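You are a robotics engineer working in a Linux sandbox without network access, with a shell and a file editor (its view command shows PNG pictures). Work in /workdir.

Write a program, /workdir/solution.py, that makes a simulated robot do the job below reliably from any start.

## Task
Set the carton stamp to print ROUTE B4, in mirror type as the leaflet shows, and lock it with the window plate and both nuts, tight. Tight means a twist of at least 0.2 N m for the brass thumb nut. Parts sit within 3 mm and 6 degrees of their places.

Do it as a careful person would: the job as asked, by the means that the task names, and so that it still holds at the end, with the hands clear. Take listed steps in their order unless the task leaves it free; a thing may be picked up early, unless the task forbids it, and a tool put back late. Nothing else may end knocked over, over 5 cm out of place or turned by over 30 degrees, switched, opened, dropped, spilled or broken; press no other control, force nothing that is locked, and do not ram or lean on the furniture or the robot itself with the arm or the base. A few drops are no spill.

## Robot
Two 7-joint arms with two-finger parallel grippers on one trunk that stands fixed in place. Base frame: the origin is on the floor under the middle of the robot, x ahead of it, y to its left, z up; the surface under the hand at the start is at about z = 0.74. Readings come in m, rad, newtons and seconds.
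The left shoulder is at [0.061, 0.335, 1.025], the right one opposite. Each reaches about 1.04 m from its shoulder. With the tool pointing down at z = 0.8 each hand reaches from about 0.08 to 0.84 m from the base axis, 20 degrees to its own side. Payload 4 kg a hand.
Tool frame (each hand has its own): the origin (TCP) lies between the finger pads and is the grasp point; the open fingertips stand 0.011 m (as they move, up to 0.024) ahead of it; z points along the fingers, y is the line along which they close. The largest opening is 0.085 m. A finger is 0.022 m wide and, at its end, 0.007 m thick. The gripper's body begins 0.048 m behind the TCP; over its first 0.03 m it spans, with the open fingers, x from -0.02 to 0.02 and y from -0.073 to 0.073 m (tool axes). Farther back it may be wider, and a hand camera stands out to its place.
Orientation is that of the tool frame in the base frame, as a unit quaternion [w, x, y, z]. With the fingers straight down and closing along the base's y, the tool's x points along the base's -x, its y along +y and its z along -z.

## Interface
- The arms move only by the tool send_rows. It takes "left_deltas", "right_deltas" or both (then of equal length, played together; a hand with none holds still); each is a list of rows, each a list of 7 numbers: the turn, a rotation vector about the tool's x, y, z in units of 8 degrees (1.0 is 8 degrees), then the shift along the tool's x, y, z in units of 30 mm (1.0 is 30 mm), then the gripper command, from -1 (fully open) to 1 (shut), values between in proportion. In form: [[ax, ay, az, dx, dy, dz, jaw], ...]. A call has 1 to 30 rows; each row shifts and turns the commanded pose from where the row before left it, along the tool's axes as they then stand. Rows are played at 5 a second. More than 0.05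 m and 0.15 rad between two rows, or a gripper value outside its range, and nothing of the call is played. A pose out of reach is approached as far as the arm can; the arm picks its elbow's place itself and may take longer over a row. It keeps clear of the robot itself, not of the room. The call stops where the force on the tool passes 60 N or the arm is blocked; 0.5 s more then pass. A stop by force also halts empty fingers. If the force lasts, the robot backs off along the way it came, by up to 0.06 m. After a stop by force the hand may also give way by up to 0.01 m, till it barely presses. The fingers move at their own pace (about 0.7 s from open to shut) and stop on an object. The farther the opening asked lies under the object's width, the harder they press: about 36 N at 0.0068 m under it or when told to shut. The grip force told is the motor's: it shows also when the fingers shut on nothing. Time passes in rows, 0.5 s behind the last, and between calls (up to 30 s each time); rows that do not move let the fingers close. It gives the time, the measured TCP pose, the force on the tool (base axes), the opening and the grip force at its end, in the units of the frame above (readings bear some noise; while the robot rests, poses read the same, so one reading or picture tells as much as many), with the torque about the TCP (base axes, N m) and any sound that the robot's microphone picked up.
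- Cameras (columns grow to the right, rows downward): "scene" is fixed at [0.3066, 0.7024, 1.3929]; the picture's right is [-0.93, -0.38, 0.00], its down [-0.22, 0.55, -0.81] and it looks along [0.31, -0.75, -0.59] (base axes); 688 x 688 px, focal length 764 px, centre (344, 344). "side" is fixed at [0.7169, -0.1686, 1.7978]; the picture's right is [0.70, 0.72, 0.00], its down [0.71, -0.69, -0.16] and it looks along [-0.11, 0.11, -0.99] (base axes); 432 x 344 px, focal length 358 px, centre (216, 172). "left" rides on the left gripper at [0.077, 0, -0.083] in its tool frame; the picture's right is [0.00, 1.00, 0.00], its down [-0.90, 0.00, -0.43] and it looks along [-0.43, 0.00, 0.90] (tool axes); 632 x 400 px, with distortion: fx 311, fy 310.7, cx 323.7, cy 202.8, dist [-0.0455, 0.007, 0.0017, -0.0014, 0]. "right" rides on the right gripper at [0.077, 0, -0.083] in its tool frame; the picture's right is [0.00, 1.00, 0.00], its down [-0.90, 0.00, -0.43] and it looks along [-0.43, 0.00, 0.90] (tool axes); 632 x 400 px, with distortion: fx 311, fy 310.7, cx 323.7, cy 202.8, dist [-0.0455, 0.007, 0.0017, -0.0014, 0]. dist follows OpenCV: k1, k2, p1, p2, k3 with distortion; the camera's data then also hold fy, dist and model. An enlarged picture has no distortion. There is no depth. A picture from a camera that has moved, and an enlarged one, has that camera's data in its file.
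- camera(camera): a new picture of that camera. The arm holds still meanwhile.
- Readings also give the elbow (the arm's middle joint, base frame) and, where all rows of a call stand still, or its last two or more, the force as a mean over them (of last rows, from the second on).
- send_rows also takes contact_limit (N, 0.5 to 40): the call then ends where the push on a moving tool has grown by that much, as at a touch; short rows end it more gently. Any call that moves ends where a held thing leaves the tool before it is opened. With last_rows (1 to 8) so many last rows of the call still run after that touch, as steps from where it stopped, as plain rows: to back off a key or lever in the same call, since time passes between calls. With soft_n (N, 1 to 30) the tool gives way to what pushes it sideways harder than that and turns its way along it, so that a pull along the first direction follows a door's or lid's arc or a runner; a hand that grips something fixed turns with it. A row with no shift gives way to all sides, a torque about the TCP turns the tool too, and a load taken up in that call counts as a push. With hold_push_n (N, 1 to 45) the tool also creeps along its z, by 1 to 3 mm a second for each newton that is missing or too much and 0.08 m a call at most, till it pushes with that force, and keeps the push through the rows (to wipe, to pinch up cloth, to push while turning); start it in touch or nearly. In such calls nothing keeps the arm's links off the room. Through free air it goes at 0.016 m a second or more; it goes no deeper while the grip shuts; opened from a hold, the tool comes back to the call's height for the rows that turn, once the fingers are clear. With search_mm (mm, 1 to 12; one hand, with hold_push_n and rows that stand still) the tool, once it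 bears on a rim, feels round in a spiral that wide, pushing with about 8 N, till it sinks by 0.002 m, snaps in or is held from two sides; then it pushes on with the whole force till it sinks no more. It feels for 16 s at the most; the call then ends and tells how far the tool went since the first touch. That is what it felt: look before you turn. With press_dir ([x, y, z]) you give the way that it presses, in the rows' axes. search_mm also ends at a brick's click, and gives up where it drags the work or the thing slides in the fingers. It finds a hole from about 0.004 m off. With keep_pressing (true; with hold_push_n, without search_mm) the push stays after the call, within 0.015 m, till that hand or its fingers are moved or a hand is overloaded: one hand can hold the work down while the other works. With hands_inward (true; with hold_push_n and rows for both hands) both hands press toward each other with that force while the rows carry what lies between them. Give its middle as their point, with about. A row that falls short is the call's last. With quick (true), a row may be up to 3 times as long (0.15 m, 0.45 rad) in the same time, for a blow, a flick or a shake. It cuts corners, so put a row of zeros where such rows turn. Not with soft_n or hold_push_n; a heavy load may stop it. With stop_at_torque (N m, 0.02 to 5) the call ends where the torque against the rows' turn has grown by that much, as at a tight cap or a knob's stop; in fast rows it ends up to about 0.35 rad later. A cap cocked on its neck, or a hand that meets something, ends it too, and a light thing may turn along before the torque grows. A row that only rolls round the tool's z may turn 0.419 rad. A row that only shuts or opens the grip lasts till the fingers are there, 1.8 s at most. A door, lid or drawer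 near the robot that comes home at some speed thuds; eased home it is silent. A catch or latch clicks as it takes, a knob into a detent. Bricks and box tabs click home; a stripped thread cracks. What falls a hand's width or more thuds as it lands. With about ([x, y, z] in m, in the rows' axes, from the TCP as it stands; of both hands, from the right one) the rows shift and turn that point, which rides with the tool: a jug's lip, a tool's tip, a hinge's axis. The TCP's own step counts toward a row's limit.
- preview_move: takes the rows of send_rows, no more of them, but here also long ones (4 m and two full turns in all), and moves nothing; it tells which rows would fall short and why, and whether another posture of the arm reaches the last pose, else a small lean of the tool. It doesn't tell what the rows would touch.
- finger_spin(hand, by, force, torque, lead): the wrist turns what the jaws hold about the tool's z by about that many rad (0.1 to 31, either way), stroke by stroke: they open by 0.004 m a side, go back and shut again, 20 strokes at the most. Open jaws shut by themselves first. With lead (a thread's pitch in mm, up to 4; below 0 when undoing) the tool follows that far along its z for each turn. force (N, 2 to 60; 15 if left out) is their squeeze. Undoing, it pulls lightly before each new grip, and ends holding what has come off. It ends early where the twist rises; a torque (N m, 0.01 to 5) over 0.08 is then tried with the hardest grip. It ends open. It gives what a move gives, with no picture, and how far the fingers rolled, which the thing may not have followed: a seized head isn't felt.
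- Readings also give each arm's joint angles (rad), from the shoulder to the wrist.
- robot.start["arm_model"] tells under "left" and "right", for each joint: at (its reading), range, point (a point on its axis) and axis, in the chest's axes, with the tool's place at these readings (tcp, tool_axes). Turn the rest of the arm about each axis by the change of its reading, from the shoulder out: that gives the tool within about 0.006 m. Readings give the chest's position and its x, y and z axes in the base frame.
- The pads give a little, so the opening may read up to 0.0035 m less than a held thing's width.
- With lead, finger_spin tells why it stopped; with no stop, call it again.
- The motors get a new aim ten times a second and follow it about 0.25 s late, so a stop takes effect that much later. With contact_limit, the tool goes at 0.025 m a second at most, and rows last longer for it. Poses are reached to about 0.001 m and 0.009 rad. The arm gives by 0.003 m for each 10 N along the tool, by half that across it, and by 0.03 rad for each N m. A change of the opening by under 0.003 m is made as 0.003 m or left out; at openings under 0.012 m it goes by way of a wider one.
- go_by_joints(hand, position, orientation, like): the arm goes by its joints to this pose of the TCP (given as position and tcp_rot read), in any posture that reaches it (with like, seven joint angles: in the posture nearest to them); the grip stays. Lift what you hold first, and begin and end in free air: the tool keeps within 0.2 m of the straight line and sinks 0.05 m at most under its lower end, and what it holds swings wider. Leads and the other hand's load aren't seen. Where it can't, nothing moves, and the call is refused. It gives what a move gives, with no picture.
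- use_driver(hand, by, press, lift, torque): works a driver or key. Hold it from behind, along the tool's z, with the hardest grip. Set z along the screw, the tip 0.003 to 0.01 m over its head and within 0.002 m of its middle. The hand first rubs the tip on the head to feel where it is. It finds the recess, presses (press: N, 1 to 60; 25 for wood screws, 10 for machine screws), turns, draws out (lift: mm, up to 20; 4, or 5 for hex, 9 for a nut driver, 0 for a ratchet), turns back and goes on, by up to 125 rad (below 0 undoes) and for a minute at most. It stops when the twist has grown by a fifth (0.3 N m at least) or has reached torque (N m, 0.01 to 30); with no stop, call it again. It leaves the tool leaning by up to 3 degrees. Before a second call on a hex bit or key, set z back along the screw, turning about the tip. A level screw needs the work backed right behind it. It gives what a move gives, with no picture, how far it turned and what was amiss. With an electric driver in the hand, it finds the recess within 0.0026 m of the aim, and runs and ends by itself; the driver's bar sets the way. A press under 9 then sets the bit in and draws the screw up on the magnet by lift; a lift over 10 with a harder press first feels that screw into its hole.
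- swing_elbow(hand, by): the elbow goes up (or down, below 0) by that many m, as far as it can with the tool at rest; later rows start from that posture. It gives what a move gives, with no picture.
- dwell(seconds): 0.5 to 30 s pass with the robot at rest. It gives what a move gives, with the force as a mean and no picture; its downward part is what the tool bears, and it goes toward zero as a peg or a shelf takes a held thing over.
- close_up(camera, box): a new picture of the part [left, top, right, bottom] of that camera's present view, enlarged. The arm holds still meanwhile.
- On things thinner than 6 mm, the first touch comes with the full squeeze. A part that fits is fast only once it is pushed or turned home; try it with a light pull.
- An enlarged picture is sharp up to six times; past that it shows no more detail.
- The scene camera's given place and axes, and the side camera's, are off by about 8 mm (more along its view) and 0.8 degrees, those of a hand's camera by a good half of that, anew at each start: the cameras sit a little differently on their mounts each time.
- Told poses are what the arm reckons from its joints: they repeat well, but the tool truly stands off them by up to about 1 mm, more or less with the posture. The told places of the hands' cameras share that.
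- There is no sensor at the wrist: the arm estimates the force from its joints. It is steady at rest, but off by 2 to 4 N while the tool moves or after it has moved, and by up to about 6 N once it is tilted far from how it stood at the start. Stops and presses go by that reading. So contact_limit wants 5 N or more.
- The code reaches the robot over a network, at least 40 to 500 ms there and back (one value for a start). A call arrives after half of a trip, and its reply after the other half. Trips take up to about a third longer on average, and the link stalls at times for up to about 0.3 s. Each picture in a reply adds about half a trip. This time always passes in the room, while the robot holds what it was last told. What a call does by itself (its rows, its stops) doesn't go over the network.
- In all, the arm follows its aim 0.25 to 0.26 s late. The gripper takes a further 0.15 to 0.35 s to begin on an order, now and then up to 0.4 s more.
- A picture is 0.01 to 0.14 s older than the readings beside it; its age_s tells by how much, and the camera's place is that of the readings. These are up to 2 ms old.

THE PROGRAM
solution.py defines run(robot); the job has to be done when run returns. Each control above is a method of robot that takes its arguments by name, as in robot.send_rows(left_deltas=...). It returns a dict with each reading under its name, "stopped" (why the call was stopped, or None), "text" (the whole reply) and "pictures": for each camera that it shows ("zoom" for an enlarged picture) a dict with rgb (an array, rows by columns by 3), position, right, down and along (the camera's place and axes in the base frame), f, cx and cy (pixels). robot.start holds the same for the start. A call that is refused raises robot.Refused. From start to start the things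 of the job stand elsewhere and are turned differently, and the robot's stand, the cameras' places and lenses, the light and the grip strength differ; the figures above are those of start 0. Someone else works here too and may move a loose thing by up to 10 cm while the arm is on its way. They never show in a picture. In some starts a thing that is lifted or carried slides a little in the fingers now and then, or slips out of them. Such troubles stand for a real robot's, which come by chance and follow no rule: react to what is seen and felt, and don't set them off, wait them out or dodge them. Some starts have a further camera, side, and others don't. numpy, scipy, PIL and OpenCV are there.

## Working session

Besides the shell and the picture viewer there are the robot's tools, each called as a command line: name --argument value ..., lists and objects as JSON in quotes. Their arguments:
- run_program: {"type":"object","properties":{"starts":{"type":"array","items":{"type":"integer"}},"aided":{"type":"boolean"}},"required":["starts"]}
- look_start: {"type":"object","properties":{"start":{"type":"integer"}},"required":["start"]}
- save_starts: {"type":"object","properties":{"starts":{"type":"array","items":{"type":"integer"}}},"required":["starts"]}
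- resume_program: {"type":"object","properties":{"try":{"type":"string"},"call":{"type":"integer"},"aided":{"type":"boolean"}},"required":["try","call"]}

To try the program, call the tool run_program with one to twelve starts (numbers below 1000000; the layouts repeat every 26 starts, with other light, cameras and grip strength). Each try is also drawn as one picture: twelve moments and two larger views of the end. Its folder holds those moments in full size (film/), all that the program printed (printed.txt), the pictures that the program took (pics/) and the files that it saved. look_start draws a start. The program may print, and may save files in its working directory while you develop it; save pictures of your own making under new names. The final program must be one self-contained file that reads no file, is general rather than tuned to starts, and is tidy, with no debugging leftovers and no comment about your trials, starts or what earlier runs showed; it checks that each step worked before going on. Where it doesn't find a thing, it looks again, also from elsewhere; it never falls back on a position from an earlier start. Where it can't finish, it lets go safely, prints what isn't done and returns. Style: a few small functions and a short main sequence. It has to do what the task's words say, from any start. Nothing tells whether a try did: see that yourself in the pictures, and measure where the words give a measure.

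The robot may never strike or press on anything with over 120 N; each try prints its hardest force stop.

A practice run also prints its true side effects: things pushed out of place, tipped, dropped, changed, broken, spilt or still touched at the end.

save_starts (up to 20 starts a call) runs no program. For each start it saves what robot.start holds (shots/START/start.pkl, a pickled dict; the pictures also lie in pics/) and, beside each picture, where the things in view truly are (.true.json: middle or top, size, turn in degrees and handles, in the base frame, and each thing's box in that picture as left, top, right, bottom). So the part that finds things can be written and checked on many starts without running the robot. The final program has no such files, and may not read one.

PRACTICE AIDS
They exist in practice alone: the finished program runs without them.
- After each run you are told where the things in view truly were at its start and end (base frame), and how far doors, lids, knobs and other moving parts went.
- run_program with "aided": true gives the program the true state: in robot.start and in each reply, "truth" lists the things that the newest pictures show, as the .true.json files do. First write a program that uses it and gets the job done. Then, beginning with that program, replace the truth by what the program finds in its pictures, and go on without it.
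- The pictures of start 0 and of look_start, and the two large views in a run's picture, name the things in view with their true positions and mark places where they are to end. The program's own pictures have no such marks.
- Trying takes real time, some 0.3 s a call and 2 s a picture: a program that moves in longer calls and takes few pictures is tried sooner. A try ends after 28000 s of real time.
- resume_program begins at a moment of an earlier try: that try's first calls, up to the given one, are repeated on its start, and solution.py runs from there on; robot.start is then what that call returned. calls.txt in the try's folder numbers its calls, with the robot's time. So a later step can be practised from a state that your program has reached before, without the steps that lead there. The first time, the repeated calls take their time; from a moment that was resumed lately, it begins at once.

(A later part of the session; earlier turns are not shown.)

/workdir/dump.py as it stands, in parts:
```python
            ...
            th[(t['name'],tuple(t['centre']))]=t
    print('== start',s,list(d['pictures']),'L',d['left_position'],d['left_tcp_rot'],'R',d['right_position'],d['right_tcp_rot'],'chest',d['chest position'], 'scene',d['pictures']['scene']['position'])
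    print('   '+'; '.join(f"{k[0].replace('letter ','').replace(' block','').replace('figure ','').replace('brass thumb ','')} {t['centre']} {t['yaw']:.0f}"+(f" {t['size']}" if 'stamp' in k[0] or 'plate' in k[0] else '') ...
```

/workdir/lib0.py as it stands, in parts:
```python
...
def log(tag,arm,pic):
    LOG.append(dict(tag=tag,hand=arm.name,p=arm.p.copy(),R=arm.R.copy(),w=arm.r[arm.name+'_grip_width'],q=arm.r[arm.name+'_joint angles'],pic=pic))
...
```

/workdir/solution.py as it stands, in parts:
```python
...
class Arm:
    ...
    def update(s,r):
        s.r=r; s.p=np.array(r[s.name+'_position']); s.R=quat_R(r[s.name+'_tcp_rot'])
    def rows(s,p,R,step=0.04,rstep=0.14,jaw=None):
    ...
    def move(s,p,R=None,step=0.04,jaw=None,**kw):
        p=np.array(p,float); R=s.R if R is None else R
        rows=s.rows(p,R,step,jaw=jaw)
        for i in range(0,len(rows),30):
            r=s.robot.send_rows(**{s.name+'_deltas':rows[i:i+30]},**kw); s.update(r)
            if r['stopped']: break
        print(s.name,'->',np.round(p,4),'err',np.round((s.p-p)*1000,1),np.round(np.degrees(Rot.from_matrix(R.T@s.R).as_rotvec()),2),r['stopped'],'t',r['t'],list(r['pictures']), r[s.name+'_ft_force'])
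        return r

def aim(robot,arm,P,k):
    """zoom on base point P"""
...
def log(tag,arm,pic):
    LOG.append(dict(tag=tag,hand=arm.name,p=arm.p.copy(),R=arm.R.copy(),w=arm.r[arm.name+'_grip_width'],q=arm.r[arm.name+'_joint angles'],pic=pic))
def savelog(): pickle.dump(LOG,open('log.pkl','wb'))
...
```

```bash
cd /workdir; head -42 runs/007_start0/printed.txt | cut -c1-170
```

```text
right -> [ 0.55 -0.2   0.9 ] err [-0.2 -0.2  0.1] [0.32 0.   0.32] None t 3.0 [] [-1.8, 0.2, 2.2]
zero [ 0.1 -0.   0. ] [-0.16 -0.   -0.16] 4.0 [-1.9, -0.3, 2.1] [-0.073, 0.677, -0.56, 1.496, 0.384, 1.086, 0.998]
zero [ 0.1 -0.   0. ] [-0.16 -0.   -0.16] 4.9 [-1.8, -0.3, 2.1] [-0.073, 0.677, -0.56, 1.496, 0.384, 1.086, 1.0]
zero [ 0.1 -0.   0. ] [-0.16 -0.   -0.16] 5.8 [-1.8, -0.3, 2.1] [-0.073, 0.677, -0.56, 1.496, 0.384, 1.086, 1.0]
dwell [ 0.1 -0.   0. ] [-0.16 -0.   -0.16] 7.5 [-1.8, -0.4, 2.1] [-0.073, 0.677, -0.56, 1.496, 0.384, 1.086, 1.0]
x+0.3 [ 0.1 -0.   0. ] [-0.16 -0.   -0.16] 8.4 [-1.8, -0.3, 2.1] [-0.073, 0.677, -0.56, 1.496, 0.384, 1.086, 1.0]
x+0.3 [ 0.1 -0.   0. ] [-0.16 -0.   -0.16] 9.4 [-1.8, -0.4, 2.1] [-0.073, 0.677, -0.56, 1.496, 0.384, 1.086, 1.0]
x+0.3 [ 1.2 -0.6  0.2] [-0.16 -0.   -0.24] 10.4 [-1.4, -0.3, 1.9] [-0.072, 0.675, -0.56, 1.496, 0.384, 1.086, 0.997]
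x+0.3 [ 1.1 -0.5  0.1] [-0.16 -0.   -0.16] 11.3 [-1.4, -0.3, 1.8] [-0.072, 0.675, -0.56, 1.496, 0.384, 1.086, 0.997]
x+0.3 [ 1.1 -0.5  0.1] [-0.16 -0.   -0.16] 12.3 [-1.5, -0.3, 1.9] [-0.072, 0.675, -0.56, 1.496, 0.384, 1.086, 0.997]
x+0.3 [ 2.2 -0.2  0. ] [-0.16 -0.   -0.16] 13.2 [-1.2, -0.4, 1.4] [-0.07, 0.677, -0.56, 1.494, 0.384, 1.086, 0.995]
x+0.3 [ 2.  -0.1 -0.2] [-0.16 -0.   -0.16] 14.2 [-1.2, -0.5, 1.4] [-0.07, 0.677, -0.56, 1.494, 0.384, 1.086, 0.997]
x+0.3 [ 2.  -0.2 -0.1] [-0.16 -0.   -0.16] 15.1 [-1.2, -0.5, 1.4] [-0.07, 0.677, -0.56, 1.494, 0.384, 1.086, 0.997]
x-0.3 [ 2.  -0.2 -0.1] [-0.16 -0.   -0.16] 16.0 [-1.2, -0.5, 1.3] [-0.07, 0.677, -0.56, 1.494, 0.384, 1.086, 0.997]
x-0.3 [ 2.  -0.2 -0.1] [-0.16 -0.   -0.16] 16.9 [-1.2, -0.5, 1.4] [-0.07, 0.677, -0.56, 1.494, 0.384, 1.086, 0.997]
x-0.3 [ 2.  -0.2 -0.1] [-0.16 -0.   -0.16] 17.8 [-1.2, -0.5, 1.4] [-0.07, 0.677, -0.56, 1.494, 0.384, 1.086, 0.997]
x-0.3 [ 0.8  0.4 -0.3] [-0.16 -0.   -0.16] 18.8 [-1.4, 0.0, 1.4] [-0.072, 0.677, -0.56, 1.492, 0.384, 1.087, 0.998]
x-0.3 [ 0.9  0.3 -0.2] [-0.16 -0.   -0.16] 19.7 [-1.4, 0.0, 1.4] [-0.072, 0.677, -0.56, 1.492, 0.384, 1.087, 0.998]
x-0.3 [ 0.9  0.3 -0.2] [-0.16 -0.   -0.16] 20.6 [-1.4, 0.0, 1.4] [-0.072, 0.677, -0.56, 1.492, 0.384, 1.087, 0.998]
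x-0.3 [ 0.1  0.4 -0.2] [-0.16 -0.   -0.16] 21.6 [-1.4, 0.3, 1.1] [-0.073, 0.677, -0.56, 1.492, 0.384, 1.087, 1.0]
x-0.3 [ 0.1  0.4 -0.1] [-0.16 -0.   -0.16] 22.5 [-1.5, 0.4, 1.1] [-0.073, 0.677, -0.56, 1.492, 0.384, 1.087, 1.0]
y+1 [ 0.2  0.4 -0.1] [-0.16 -0.   -0.16] 23.4 [-1.4, 0.3, 1.1] [-0.073, 0.677, -0.56, 1.492, 0.384, 1.087, 1.0]
y+1 [-0.4  2.1 -0.3] [-0.16 -0.   -0.16] 24.5 [-2.0, 0.2, 1.1] [-0.073, 0.679, -0.559, 1.487, 0.384, 1.089, 1.002]
y+1 [ 0.1  2.9 -0.1] [-0.16 -0.   -0.16] 25.5 [-2.0, 0.1, 0.7] [-0.072, 0.682, -0.559, 1.484, 0.386, 1.091, 1.002]
y+1 [0.4 4.1 0.2] [-0.16 -0.   -0.16] 26.4 [-2.2, -0.3, 0.7] [-0.072, 0.684, -0.559, 1.48, 0.386, 1.093, 1.004]
y+1 [-0.3  5.   0.1] [-0.16 -0.   -0.16] 27.3 [-1.8, 0.1, 1.0] [-0.072, 0.686, -0.557, 1.475, 0.386, 1.094, 1.005]
y-1 and zeros [-0.4  4.2 -0. ] [-0.16 -0.   -0.16] 28.8 [-1.2, -0.4, 0.9] [-0.073, 0.684, -0.559, 1.48, 0.386, 1.093, 1.005]
y-1 and zeros [ 0.1  2.8 -0. ] [-0.16 -0.   -0.16] 30.4 [-0.7, -0.4, 0.5] [-0.072, 0.682, -0.559, 1.484, 0.386, 1.091, 1.002]
y-1 and zeros [-0.2  2.1 -0.1] [-0.16 -0.   -0.16] 31.9 [-0.5, -0.4, 0.3] [-0.073, 0.681, -0.559, 1.487, 0.384, 1.089, 1.002]
y-1 and zeros [0.1 0.5 0.1] [-0.16 -0.   -0.16] 33.5 [-0.3, -0.4, 0.5] [-0.073, 0.677, -0.559, 1.492, 0.384, 1.086, 1.0]
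y-1 and zeros [-0.2 -0.2  0.2] [-0.16 -0.   -0.16] 35.0 [-0.6, -0.1, 0.5] [-0.073, 0.675, -0.559, 1.496, 0.384, 1.084, 1.0]
z+3 [-0.1  0.1  2.9] [-0.16 -0.   -0.16] 36.3 [-1.1, -0.1, 1.7] [-0.073, 0.679, -0.557, 1.499, 0.386, 1.079, 0.998]
z+3 [0.  0.  6.4] [-0.16 -0.   -0.16] 37.6 [-1.6, 0.5, 2.1] [-0.072, 0.684, -0.555, 1.503, 0.389, 1.07, 0.997]
z+3 [-0.2  0.2  9.7] [-0.16 -0.   -0.16] 38.9 [-1.1, 0.6, 2.0] [-0.07, 0.688, -0.553, 1.506, 0.391, 1.063, 0.995]
z+3 [ 0.   0.6 11.8] [-0.16 -0.   -0.16] 40.2 [-1.1, 0.8, 2.2] [-0.07, 0.691, -0.552, 1.508, 0.393, 1.058, 0.993]
z+3 [-0.5 -0.  15.2] [-0.16 -0.   -0.16] 41.5 [-0.3, 1.3, 1.7] [-0.07, 0.695, -0.55, 1.517, 0.394, 1.047, 0.991]
z-3 cl [-0.3  0.4 12.2] [-0.16 -0.   -0.16] 42.9 [-0.8, 1.1, 0.0] [-0.07, 0.691, -0.552, 1.511, 0.393, 1.054, 0.993]
z-3 cl [-0.3  0.1  8.5] [-0.16 -0.   -0.16] 44.2 [-0.7, 1.3, -0.4] [-0.072, 0.686, -0.553, 1.506, 0.389, 1.063, 0.995]
z-3 cl [-0.4 -0.1  6.1] [-0.16 -0.   -0.16] 45.5 [-0.6, 1.3, -0.8] [-0.072, 0.682, -0.555, 1.504, 0.387, 1.068, 0.997]
z-3 cl [ 0.4 -0.2  3.6] [-0.   -0.   -0.16] 46.9 [-0.4, 0.9, -0.7] [-0.072, 0.681, -0.557, 1.499, 0.386, 1.077, 0.998]
z-3 cl [ 0.4 -0.3 -0.4] [-0.16 -0.   -0.16] 48.3 [-0.9, 1.1, -1.3] [-0.072, 0.674, -0.559, 1.496, 0.382, 1.086, 1.0]
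{'stopped': None, 'text': 'right hand would fall short: row 2, 3 (row 2: joint 4 at its end (1 is at the shoulder); short by 0.089 m and 0.0 rad; no clear posture reaches
```

```bash
cd /workdir; cat > meas.py <<'E'
import numpy as np,cv2,pickle
from scipy.spatial.transform import Rotation as Rot
from scipy.optimize import least_squares
from scipy.ndimage import map_coordinates, gaussian_filter
def camR(pic): return np.c_[pic['right'],pic['down'],pic['along']]
def proj(pic,P,e):
    R=camR(pic); X=(P-pic['position'])@R
    X=(X-e[:3])@Rot.from_rotvec(e[3:6]).as_matrix()
    return X[:,:2]/X[:,2:]*pic['f']+[pic['cx']-.5,pic['cy']-.5]
def back(pic,uv,z,e=np.zeros(6)):
    R=camR(pic); uv=np.atleast_2d(uv)
    d=np.c_[(uv-[pic['cx']-.5,pic['cy']-.5])/pic['f'],np.ones(len(uv))]@(R@Rot.from_rotvec(e[3:6]).as_matrix()).T
    c=pic['position']+R@e[:3]
    return c+d*((z-c[2])/d[:,2:])
def top(pic,z,x0,x1,y0,y1,res,e=np.zeros(6)):
    xs=np.arange(x1,x0,-res);ys=np.arange(y1,y0,-res)
    X,Y=np.meshgrid(xs,ys,indexing='ij')
    uv=proj(pic,np.c_[X.ravel(),Y.ravel(),np.full(X.size,z)],e).reshape(*X.shape,2).astype('float32')
    return cv2.remap(pic['rgb'],uv[...,0],uv[...,1],cv2.INTER_CUBIC),xs,ys
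E
python3 -c "
from meas import *
L=pickle.load(open('runs/006_start0/log.pkl','rb'))
for l in L[:2]+L[16:18]:
    p=l['pic'];print(np.round(l['R'].T@(p['position']-l['p']),4),np.round(l['R'].T@camR(p),4).T.ravel(),p['f'],p['cx'],p['cy'])
ims=[top(L[i]['pic'],0.82,0.63,0.70,-0.12,0.06,0.0001)[0] for i in (1,15)]
cv2.imwrite('m.png',np.clip(np.vstack(ims)[...,::-1]*1.4,0,255))
"

```

```text
[ 0.0766  0.     -0.0826] [-9.000e-04  1.000e+00 -1.000e-03 -9.024e-01 -1.200e-03 -4.309e-01
 -4.309e-01  5.000e-04  9.024e-01] 311.0 323.7 202.8
[ 0.0766  0.     -0.0826] [-9.000e-04  1.000e+00 -1.000e-03 -9.024e-01 -1.200e-03 -4.310e-01
 -4.310e-01  5.000e-04  9.024e-01] 604.1 316.5 204.0
[ 0.0769  0.0002 -0.0825] [-1.100e-03  1.000e+00  2.000e-04 -9.033e-01 -1.000e-03 -4.289e-01
 -4.289e-01 -7.000e-04  9.034e-01] 1072.5 318.0 155.7
[ 0.0764 -0.0004 -0.0824] [ 6.000e-04  9.999e-01  5.000e-04 -9.028e-01  8.000e-04 -4.298e-01
 -4.299e-01 -2.000e-04  9.028e-01] 1062.7 316.2 147.4[ WARN:0@0.598] global loadsave.cpp:1063 imwrite_ Unsupported depth image for selected encoder is fallbacked to CV_8U.
```

View /workdir/m.png

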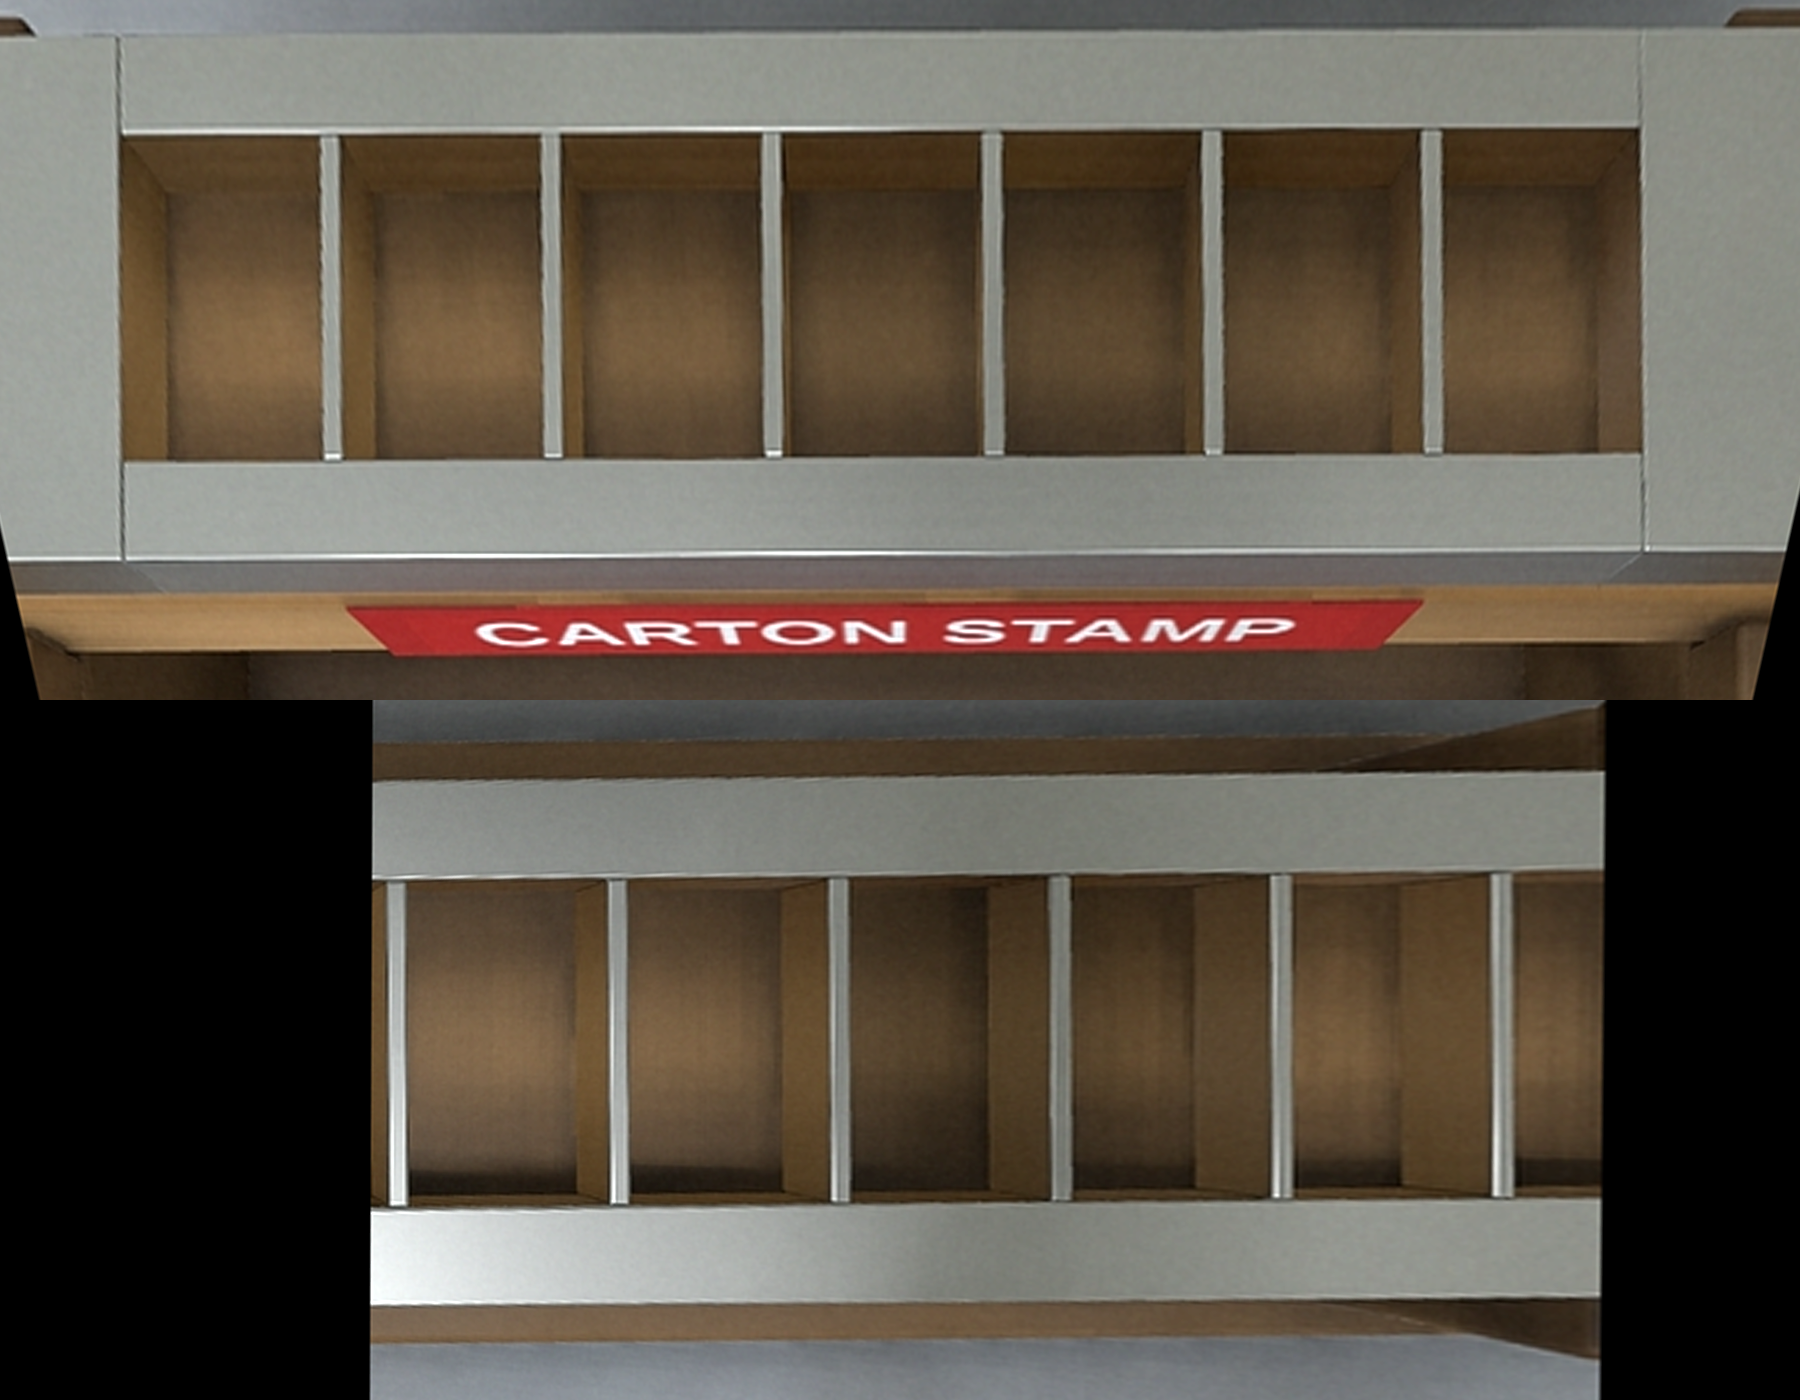

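```bash
cd /workdir; cat >> meas.py <<'E'
def seg(a,b,n=6,m=0.15):
    a=np.array(a,float);b=np.array(b,float);t=np.linspace(m,1-m,n)[:,None]
    return np.stack([a+(b-a)*t,a+(b-a)*(t+0.01)],1)
def rect(x0,x1,y0,y1,z,n=6):
    c=[(x0,y0,z),(x1,y0,z),(x1,y1,z),(x0,y1,z)]
    return np.concatenate([seg(c[i],c[(i+1)%4],n) for i in range(4)])
def find(pic,S,e,rng):
    img=gaussian_filter(pic['rgb'].astype(float),(0.8,0.8,0))
    a=proj(pic,S[:,0],e);b=proj(pic,S[:,1],e);t=b-a;t/=np.linalg.norm(t,axis=1,keepdims=True);n=np.c_[-t[:,1],t[:,0]]
    s=np.arange(-rng,rng+.01,0.25)
    P=a[:,None,None]+n[:,None,None]*s[None,:,None,None]+t[:,None,None]*np.arange(-3,4)[None,None,:,None]
    pr=np.stack([map_coordinates(np.log(img[...,c]+15),[P[...,1],P[...,0]],order=1,mode='nearest').mean(2) for c in range(3)],-1)
    g=np.linalg.norm(pr[:,4:]-pr[:,:-4],axis=-1); k=g.argmax(1)
    H,W=img.shape[:2]
    ok=(a[:,0]>5)&(a[:,0]<W-5)&(a[:,1]>5)&(a[:,1]<H-5)&(k>0)&(k<g.shape[1]-1)&(g.max(1)>0.03)
    return a+n*s[2:-2][k][:,None],n,ok
def fit(pics,model,x0,rngs=(8,4,2),prior=None):
    x=np.array(x0,float)
    for rng in rngs:
        F=[find(p,*model(x,i),rng) for i,p in enumerate(pics)]
        def res(x):
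            out=[]
            for i,p in enumerate(pics):
                S,e=model(x,i);q,n,ok=F[i]
                out.append((((proj(p,S[:,0],e)-q)*n).sum(1))[ok])
            if prior: out.append(prior(x))
            return np.concatenate(out)
        r=least_squares(res,x,loss='cauchy',f_scale=max(rng/4,0.5),x_scale=0.001); x=r.x
        print(rng,len(r.fun),np.median(abs(r.fun)))
    return x
def draw(pics,model,x,k=1.5):
    ims=[]
    for i,p in enumerate(pics):
        im=cv2.resize(np.clip(p['rgb'][:396,:,::-1]*1.4,0,255).astype('uint8'),None,fx=k,fy=k,interpolation=cv2.INTER_CUBIC)
        S,e=model(x,i)
        for u in proj(p,S[:,0],e): 
            if abs(u).max()<2000: cv2.circle(im,tuple(int(v*16) for v in (u+.5)*k-.5),20,(0,255,0),-1,cv2.LINE_AA,4)
        ims.append(im)
    if len(ims)%2: ims.append(ims[0]*0)
    cv2.imwrite('m.png',np.vstack([np.hstack(ims[i:i+2]) for i in range(0,len(ims),2)]))
E
cat > t1.py <<'E'
from meas import *
np.set_printoptions(suppress=True,precision=3,linewidth=150)
L=pickle.load(open('runs/006_start0/log.pkl','rb'))
pics=[L[i]['pic'] for i in (1,3,5,15)]
def model(x,i):
    px,py,pitch,z=x[6:10]
    S=np.concatenate([rect(-px/2,px/2,k*pitch-py/2,k*pitch+py/2,z) for k in range(-3,4)]+[seg((0.026,-0.08,z),(0.026,0.08,z),20)])
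    S=S+[0.665,-0.03,0]+x[10+3*i:13+3*i]
    return S,x[:6]
x0=[0]*6+[0.032,0.02,0.022,0.82]+[0]*12
x=fit(pics,model,x0,(14,8,4,2),prior=lambda x:np.r_[x[10:]/0.0002,x[:3]/0.005,x[3:6]/0.01])
print(x*1000); np.save('e0.npy',x[:6])
E
python3 t1.py; python3 - <<'E'
import sys; sys.path.insert(0,'/workdir')
from meas import *
L=pickle.load(open('/workdir/runs/006_start0/log.pkl','rb'))
def grid(i,box,k):
    im=L[i]['pic']['rgb'][...,::-1];x0,y0,x1,y1=box
    o=cv2.resize(np.clip(im[y0:y1,x0:x1]*1.4,0,255).astype('uint8'),None,fx=k,fy=k,interpolation=cv2.INTER_CUBIC)
    for u in range((x0//20+1)*20,x1,20): cv2.line(o,(int((u-x0+.5)*k),0),(int((u-x0+.5)*k),10),(0,255,255),1); cv2.putText(o,str(u),(int((u-x0)*k)-10,22),0,0.4,(0,255,255),1)
    for v in range((y0//20+1)*20,y1,20): cv2.line(o,(0,int((v-y0+.5)*k)),(10,int((v-y0+.5)*k)),(0,255,255),1); cv2.putText(o,str(v),(12,int((v-y0)*k)+5),0,0.4,(0,255,255),1)
    return o
cv2.imwrite('/workdir/m.png',np.hstack([grid(17,(210,40,430,370),3),grid(19,(210,40,430,370),3)]))
E
```

```text
14 608 0.8721011926842303
8 626 0.3454387612551385
4 624 0.2438738381251993
2 570 0.18927729426001638
[  0.375  -3.179  -0.513  -1.551  -8.608   4.958  32.201  21.796  21.79  821.04   -2.171   0.547  -2.929  -7.466  -0.248  -0.626   1.411   0.595
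  -0.035   0.009   0.011   0.092]
```

View /workdir/m.png

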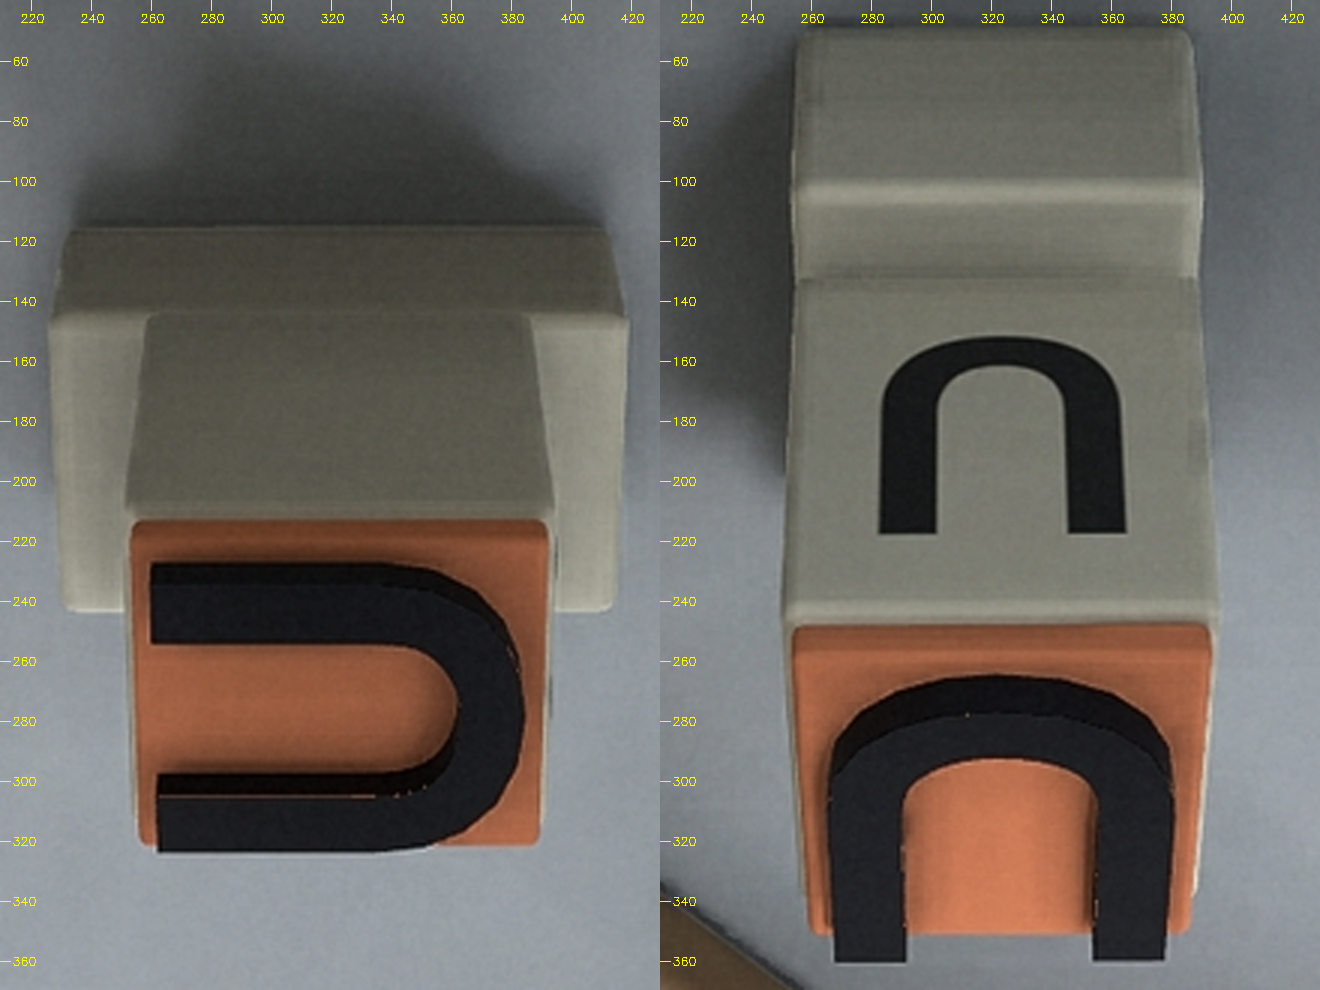

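```bash
cd /workdir; python3 - <<'E'
s=open('meas.py').read()
s=s.replace("def find(pic,S,e,rng):","POL=[None]\ndef find(pic,S,e,rng):")
s=s.replace("g=np.linalg.norm(pr[:,4:]-pr[:,:-4],axis=-1); k","d=pr[:,4:]-pr[:,:-4]\n    g=np.linalg.norm(d,axis=-1) if POL[0] is None else d@np.array(POL[0]); k")
open('meas.py','w').write(s)
E
cat > t1.py <<'E'
from meas import *
np.set_printoptions(suppress=True,precision=3,linewidth=150)
L=pickle.load(open('runs/006_start0/log.pkl','rb'))
pics=[L[i]['pic'] for i in (1,3,5,15)]
POL[0]=[0,0,1]
def model(x,i):
    px,py,pitch,z=x[6:10]
    S=np.concatenate([rect(-px/2,px/2,k*pitch-py/2,k*pitch+py/2,z) for k in range(-3,4)])
    S=S+[0.665,-0.03,0]+x[10+3*i:13+3*i]
    return S,x[:6]
x0=[0]*6+[0.032,0.02,0.022,0.82]+[0]*12
x=fit(pics,model,x0,(20,14,8,4,2),prior=lambda x:np.r_[x[10:]/0.00002,x[:3]/0.005,x[3:6]/0.01])
print(x*1000); np.save('e0.npy',x[:6])
e=x[:6]
def ray(pic,uv):
    a=back(pic,np.array(uv,float),0.7,e)[0];b=back(pic,np.array(uv,float),0.8,e)[0];return a,b
Ru=Rot.from_euler('z',-36,degrees=True).as_matrix();c=np.array([0.575,-0.205,0.74])
def hit(i,uv,axis,val):
    a,b=[(p-c)@Ru for p in ray(L[i]['pic'],uv)];t=(val-a[axis])/(b[axis]-a[axis]);return (a+t*(b-a))*1000
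print('view19')
print('foot bottom',hit(19,(256,49),2,0),hit(19,(388,49),2,0))
y0=hit(19,(322,49),2,0)[1]/1000
print('foot top',hit(19,(254,104),1,y0),hit(19,(390,104),1,y0))
print('head bottom',hit(19,(322,132),1,y0+.005))
print('head top',hit(19,(250,245),1,y0+.005),hit(19,(396,245),1,y0+.005))
print('pad bottom',hit(19,(322,248),1,y0+.0053),'pad top',hit(19,(254,258),1,y0+.0053),hit(19,(393,258),1,y0+.0053),'far',hit(19,(322,351),1,y0+.0247))
print('label',hit(19,(283,217),1,y0+.005),hit(19,(365,217),1,y0+.005),hit(19,(323,152),1,y0+.005))
print('glyph',hit(19,(268,360),2,.036),hit(19,(378,360),2,.036),hit(19,(323,277),2,.036))
print('view17')
x0=hit(17,(322,115),2,0)[0]/1000;print(hit(17,(230,115),2,0),hit(17,(413,115),2,0))
print(hit(17,(227,146),0,x0),hit(17,(419,146),0,x0),hit(17,(252,211),0,x0),hit(17,(394,211),0,x0))
draw(pics,model,x)
E
python3 t1.py
```

```text
20 632 0.3384399409296618
14 658 0.20423631331148911
8 658 0.1943448029546801
4 658 0.19440022948926317
2 658 0.22318925832018455
[ -0.235  -4.044   2.424  -1.372  -8.362   5.044  31.213  19.155  21.178 822.444   0.002   0.002   0.      0.      0.139  -0.      0.445  -0.004
   0.001  -0.517   1.11   -0.   ]
view19
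foot bottom [  9.661 -14.984   0.   ] [ -8.332 -14.842   0.   ]
foot top [  9.535 -14.913  11.273] [ -8.078 -14.913  11.438]
head bottom [ 0.736 -9.913 11.162]
head top [ 9.566 -9.913 31.318] [-8.122 -9.913 31.455]
pad bottom [ 0.84  -9.613 31.605] pad top [ 9.031 -9.613 33.154] [-7.687 -9.613 33.281] far [ 0.899  9.787 32.849]
label [ 5.65  -9.913 26.686] [-4.513 -9.913 26.768] [ 0.625 -9.913 15.032]
glyph [ 7.985  7.412 36.   ] [-6.432  7.545 36.   ] [ 0.744 -9.366 36.   ]
view17
[ 9.417 16.415  0.   ] [  9.294 -13.51    0.   ]
[ 9.355 15.957 11.494] [  9.355 -13.554  11.727] [ 9.355 10.848 31.875] [ 9.355 -8.536 31.986]
```

```bash
cd /workdir; cat > kin.py <<'E'
import pickle,numpy as np
from scipy.spatial.transform import Rotation as Rot
from scipy.optimize import minimize
np.set_printoptions(suppress=True,precision=4,linewidth=150)
d=pickle.load(open('shots/0/start.pkl','rb'))
def fk(m,q):
    R=np.eye(3);t=np.zeros(3);pts=[]
    for a,p,ax,x in zip(m['at'],m['point'],m['axis'],q):
        p=np.array(p);ax=np.array(ax)/np.linalg.norm(ax);pts.append(R@p+t)
        r=Rot.from_rotvec(ax*(x-a)).as_matrix(); t=t+R@(p-r@p);R=R@r
    return R@m['tcp']+t,R@np.array(m['tool_axes']).T,np.array(pts)
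if __name__=='__main__':
  for h in('left','right'):
    m=d['arm_model'][h]
    p,R,pts=fk(m,[0,0,0,0.035,0,0,0]);print(p,'\n',pts,np.linalg.norm(pts[5]-pts[1]),np.linalg.norm(pts[5]-p))
    for q4 in (0.1,0.2,0.3,0.4,0.6):
        p,R,pts=fk(m,[0,1.4,0,q4,0,0,0]);print(q4,np.linalg.norm(pts[5]-[0.06,np.sign(pts[0][1])*0.33,0]))
E
python3 kin.py
cat > lib1.py <<'E'
import pickle
import cv2
import numpy as np
from scipy.spatial.transform import Rotation

UP = np.array([0.0, 0.0, 1.0])
DOWN = np.diag([-1.0, 1.0, -1.0])
WRIST = 0.3095
REACH = 0.727

def turn(vector): return Rotation.from_rotvec(vector).as_matrix()
def rotvec(matrix): return Rotation.from_matrix(matrix).as_rotvec()
def unit(v): return v / np.maximum(np.linalg.norm(v, axis=-1, keepdims=True), 1e-12)
def pose(position, rotation=np.eye(3)):
    T = np.eye(4); T[:3, :3], T[:3, 3] = rotation, position
    return T
def spin(axis, degrees): return pose((0, 0, 0), turn(np.radians(degrees) * np.eye(3)['xyz'.index(axis)]))
def tool(position, yaw=0.0, tilt=0.0): return pose(position) @ spin('z', yaw) @ pose((0, 0, 0), DOWN) @ spin('y', tilt)
def wrap(a): return (a + np.pi) % (2 * np.pi) - np.pi
def swing_twist(T):
    axis = np.cross(-UP, T[:3, 2])
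    swing = unit(axis) * np.arccos(np.clip(-T[2, 2], -1, 1))
    flat = turn(-swing) @ T[:3, :3] @ DOWN
    return swing, np.arctan2(flat[1, 0], flat[0, 0])
MOUNT = pose((0.0767, 0, -0.0826), np.array([[0, -0.9026, -0.4305], [1, 0, 0], [0, -0.4305, 0.9026]]))

class Hand:
    def __init__(self, robot, name):
        self.robot, self.name = robot, name
        self.side = 1 if name == 'left' else -1
        self.shoulder = np.array(robot.start['chest position']) + (0.06, 0.33 * self.side, 0)
        self.jaw, self.count = -1.0, 0
        self.read(robot.start); self.aim = self.at.copy()
    def read(self, reply):
        self.reply = reply
        w, x, y, z = reply[self.name + '_tcp_rot']
        self.at = pose(reply[self.name + '_position'], Rotation.from_quat([x, y, z, w]).as_matrix())
        self.width = reply[self.name + '_grip_width']
        self.q = np.array(reply[self.name + '_joint angles'])
    def stretch(self, T): return np.linalg.norm(T[:3, 3] - WRIST * T[:3, 2] - self.shoulder)
    def lean(self, T):
        T = T.copy()
        while self.stretch(T) > REACH:
            T[:3, :3] = turn(0.002 * unit(np.cross(T[:3, 2], T[:3, 3] - self.shoulder))) @ T[:3, :3]
        return T
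    def wrist(self, T):
        out = T[:3, 3] - WRIST * T[:3, 2] - self.shoulder
        d = np.linalg.norm(out); out = out / d
        sag = np.arccos(np.clip((d * d + 0.3143 ** 2 - 0.4208 ** 2) / (2 * d * 0.3143), -1, 1))
        top = unit(UP + (0, 0.3 * self.side, 0)); top = unit(top - out * (top @ out))
        fore = (out * np.cos(sag) - top * np.sin(sag)) @ T[:3, :3]
        return np.arccos(fore[2]), np.arctan2(fore[1], fore[0]) * -self.side
    def path(self, goal, step):
        (s0, t0), (s1, t1) = swing_twist(self.aim), swing_twist(goal)
        best = None
        for twist in wrap(t1 - t0) + np.array([0, 2 * np.pi, -2 * np.pi]):
            n = int(np.ceil(max(np.linalg.norm(goal[:3, 3] - self.aim[:3, 3]) / step, (abs(twist) + np.linalg.norm(s1 - s0)) / 0.13, 1)))
            way = [self.lean(pose(self.aim[:3, 3] + k * (goal[:3, 3] - self.aim[:3, 3]), turn(s0 + k * (s1 - s0)) @ turn((t0 + k * twist) * UP) @ DOWN)) for k in np.arange(1, n + 1) / n]
            rolls = np.unwrap([self.q[6]] + [self.wrist(T)[1] for T in way])
            if best is None or abs(rolls[-1]) < best[0]: best = abs(rolls[-1]), way
        return best[1]
    def play(self, way, **options):
        for first in range(0, len(way), 30):
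            rows = []
            for T in way[first:first + 30]:
                d = np.linalg.inv(self.aim) @ T; self.aim = T
                rows.append([*(np.degrees(rotvec(d[:3, :3])) / 8).tolist(), *(d[:3, 3] / 0.03).tolist(), self.jaw])
            reply = self.robot.send_rows(**{self.name + '_deltas': rows}, **options); self.read(reply)
            off = np.linalg.inv(self.aim) @ self.at
            if reply['stopped'] or np.linalg.norm(off[:3, 3]) > 0.005 or np.linalg.norm(rotvec(off[:3, :3])) > 0.03:
                self.aim, self.count = self.at.copy(), 0
                return False
            self.count += 1; k = 1 / min(self.count, 5)
            self.aim = self.aim @ pose(k * off[:3, 3], turn(k * rotvec(off[:3, :3])))
        return True
    def move(self, goal, step=0.04, **options):
        ok = self.play(self.path(goal, step), **options)
        print(self.name, 'move', goal[:3, 3].round(4), ok, self.reply['stopped'], 'err', ((self.at - goal)[:3, 3] * 1000).round(1), 'q', self.q, 'pred', np.round(self.wrist(self.at), 2), round(self.stretch(self.at),3), 't', self.reply['t'], 'F', self.reply[self.name + '_ft_force'])
        return ok
    def grip(self, width):
        self.jaw = float(np.clip(1 - 2 * width / 0.085, -1, 1))
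        self.play([self.aim] * 3)
    def zoom(self, P, k):
        X = (np.linalg.inv(self.at @ MOUNT) @ np.r_[P, 1])[:3]
        u, v = 323.7 + 311 * X[0] / X[2], 202.8 + 311 * X[1] / X[2]
        w, h = 316 / k, 200 / k
        u = np.clip(u, w, 632 - w); v = np.clip(v, h, 400 - h)
        return self.robot.close_up(camera=self.name, box=[int(u - w), int(v - h), int(u + w), int(v + h)])['pictures']['zoom']
LOG=[]
def log(tag,h,pic): LOG.append(dict(tag=tag,hand=h.name,at=h.at.copy(),w=h.width,q=h.q,pic=pic))
def savelog(): pickle.dump(LOG,open('log.pkl','wb'))
E
cat > body.py <<'E'
def run(robot):
    H=[Hand(robot,'left'),Hand(robot,'right')]
    S=[np.array(t['centre']) for t in robot.start['truth'] if t['name']=='carton stamp'][0]; S[2]=0.82
    for h in H: h.move(tool((0.35,0.40*h.side,1.0),90*h.side))
    for h in H:
        for w in (0.085,0.05,0.02):
            h.grip(w); log('finger',h,h.zoom(h.at[:3,3]+0.005*h.at[:3,2],1.7))
        h.grip(0.085)
        h.move(tool(S+(-0.05,0.05*h.side,0.13),90*h.side))
        for yaw,tilt,d in [(20,0,(-0.02,0.02,0.07)),(20,-10,(-0.03,0.02,0.18)),(90,0,(0,0.01,0.06)),(90,-15,(-0.01,0,0.12)),(180,0,(-0.01,0.02,0.07)),(180,20,(0,0,0.15)),(270,0,(0,0.02,0.06))]:
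            h.move(tool(S+np.array(d)*(1,h.side,1),yaw*h.side,tilt))
            log('stamp',h,h.zoom(S,1.6 if d[2]<0.1 else 2.2))
        h.move(tool(S+(0.11,0.03*h.side,0.07),180*h.side,25)); log('plate',h,h.zoom(S+(0.13,0,-0.06),1))
        h.move(tool(S+(0.11,0.10*h.side,0.05),90*h.side,-15)); log('plate',h,h.zoom(S+(0.13,0.1*h.side,-0.06),2))
        h.move(tool(S+(0.0,0.11*h.side,0.06),90*h.side,0)); log('stud',h,h.zoom(S+(0,0.11*h.side,0.01),3))
        h.move(tool(S+(0.0,0.11*h.side,0.06),180*h.side,0)); log('stud',h,h.zoom(S+(0,0.11*h.side,0.01),3))
        h.move(tool((0.35,0.40*h.side,1.0),90*h.side))
    h=H[0]; h.zoom(S,1)
    LOG.append(dict(tag='S',S=S))
    savelog()
E
cat lib1.py body.py > solution.py
```

```text
[0.082  0.3287 1.0442] 
 [[ 0.06    0.33   -0.1284]
 [ 0.06    0.3353 -0.    ]
 [ 0.06    0.3417  0.2104]
 [ 0.06    0.3354  0.4207]
 [ 0.0673  0.329   0.629 ]
 [ 0.071   0.3288  0.7349]
 [ 0.0769  0.3286  0.9022]] 0.7350065102297199 0.3095008033116517
0.1 0.7341865696612959
0.2 0.731490442943615
0.3 0.7270050334928032
0.4 0.7207422811830602
0.6 0.7029563046016909
[ 0.0818 -0.3287  1.0443] 
 [[ 0.06   -0.33   -0.1284]
 [ 0.06   -0.3354  0.    ]
 [ 0.06   -0.3417  0.2104]
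 [ 0.06   -0.3353  0.4208]
 [ 0.0673 -0.329   0.6291]
 [ 0.071  -0.3288  0.735 ]
 [ 0.0769 -0.3287  0.9024]] 0.7350888593581428 0.3095006463388226
0.1 0.734226962468269
0.2 0.7315335519766174
0.3 0.7270507339261669
0.4 0.7207904409259872
0.6 0.7030089584308101
```

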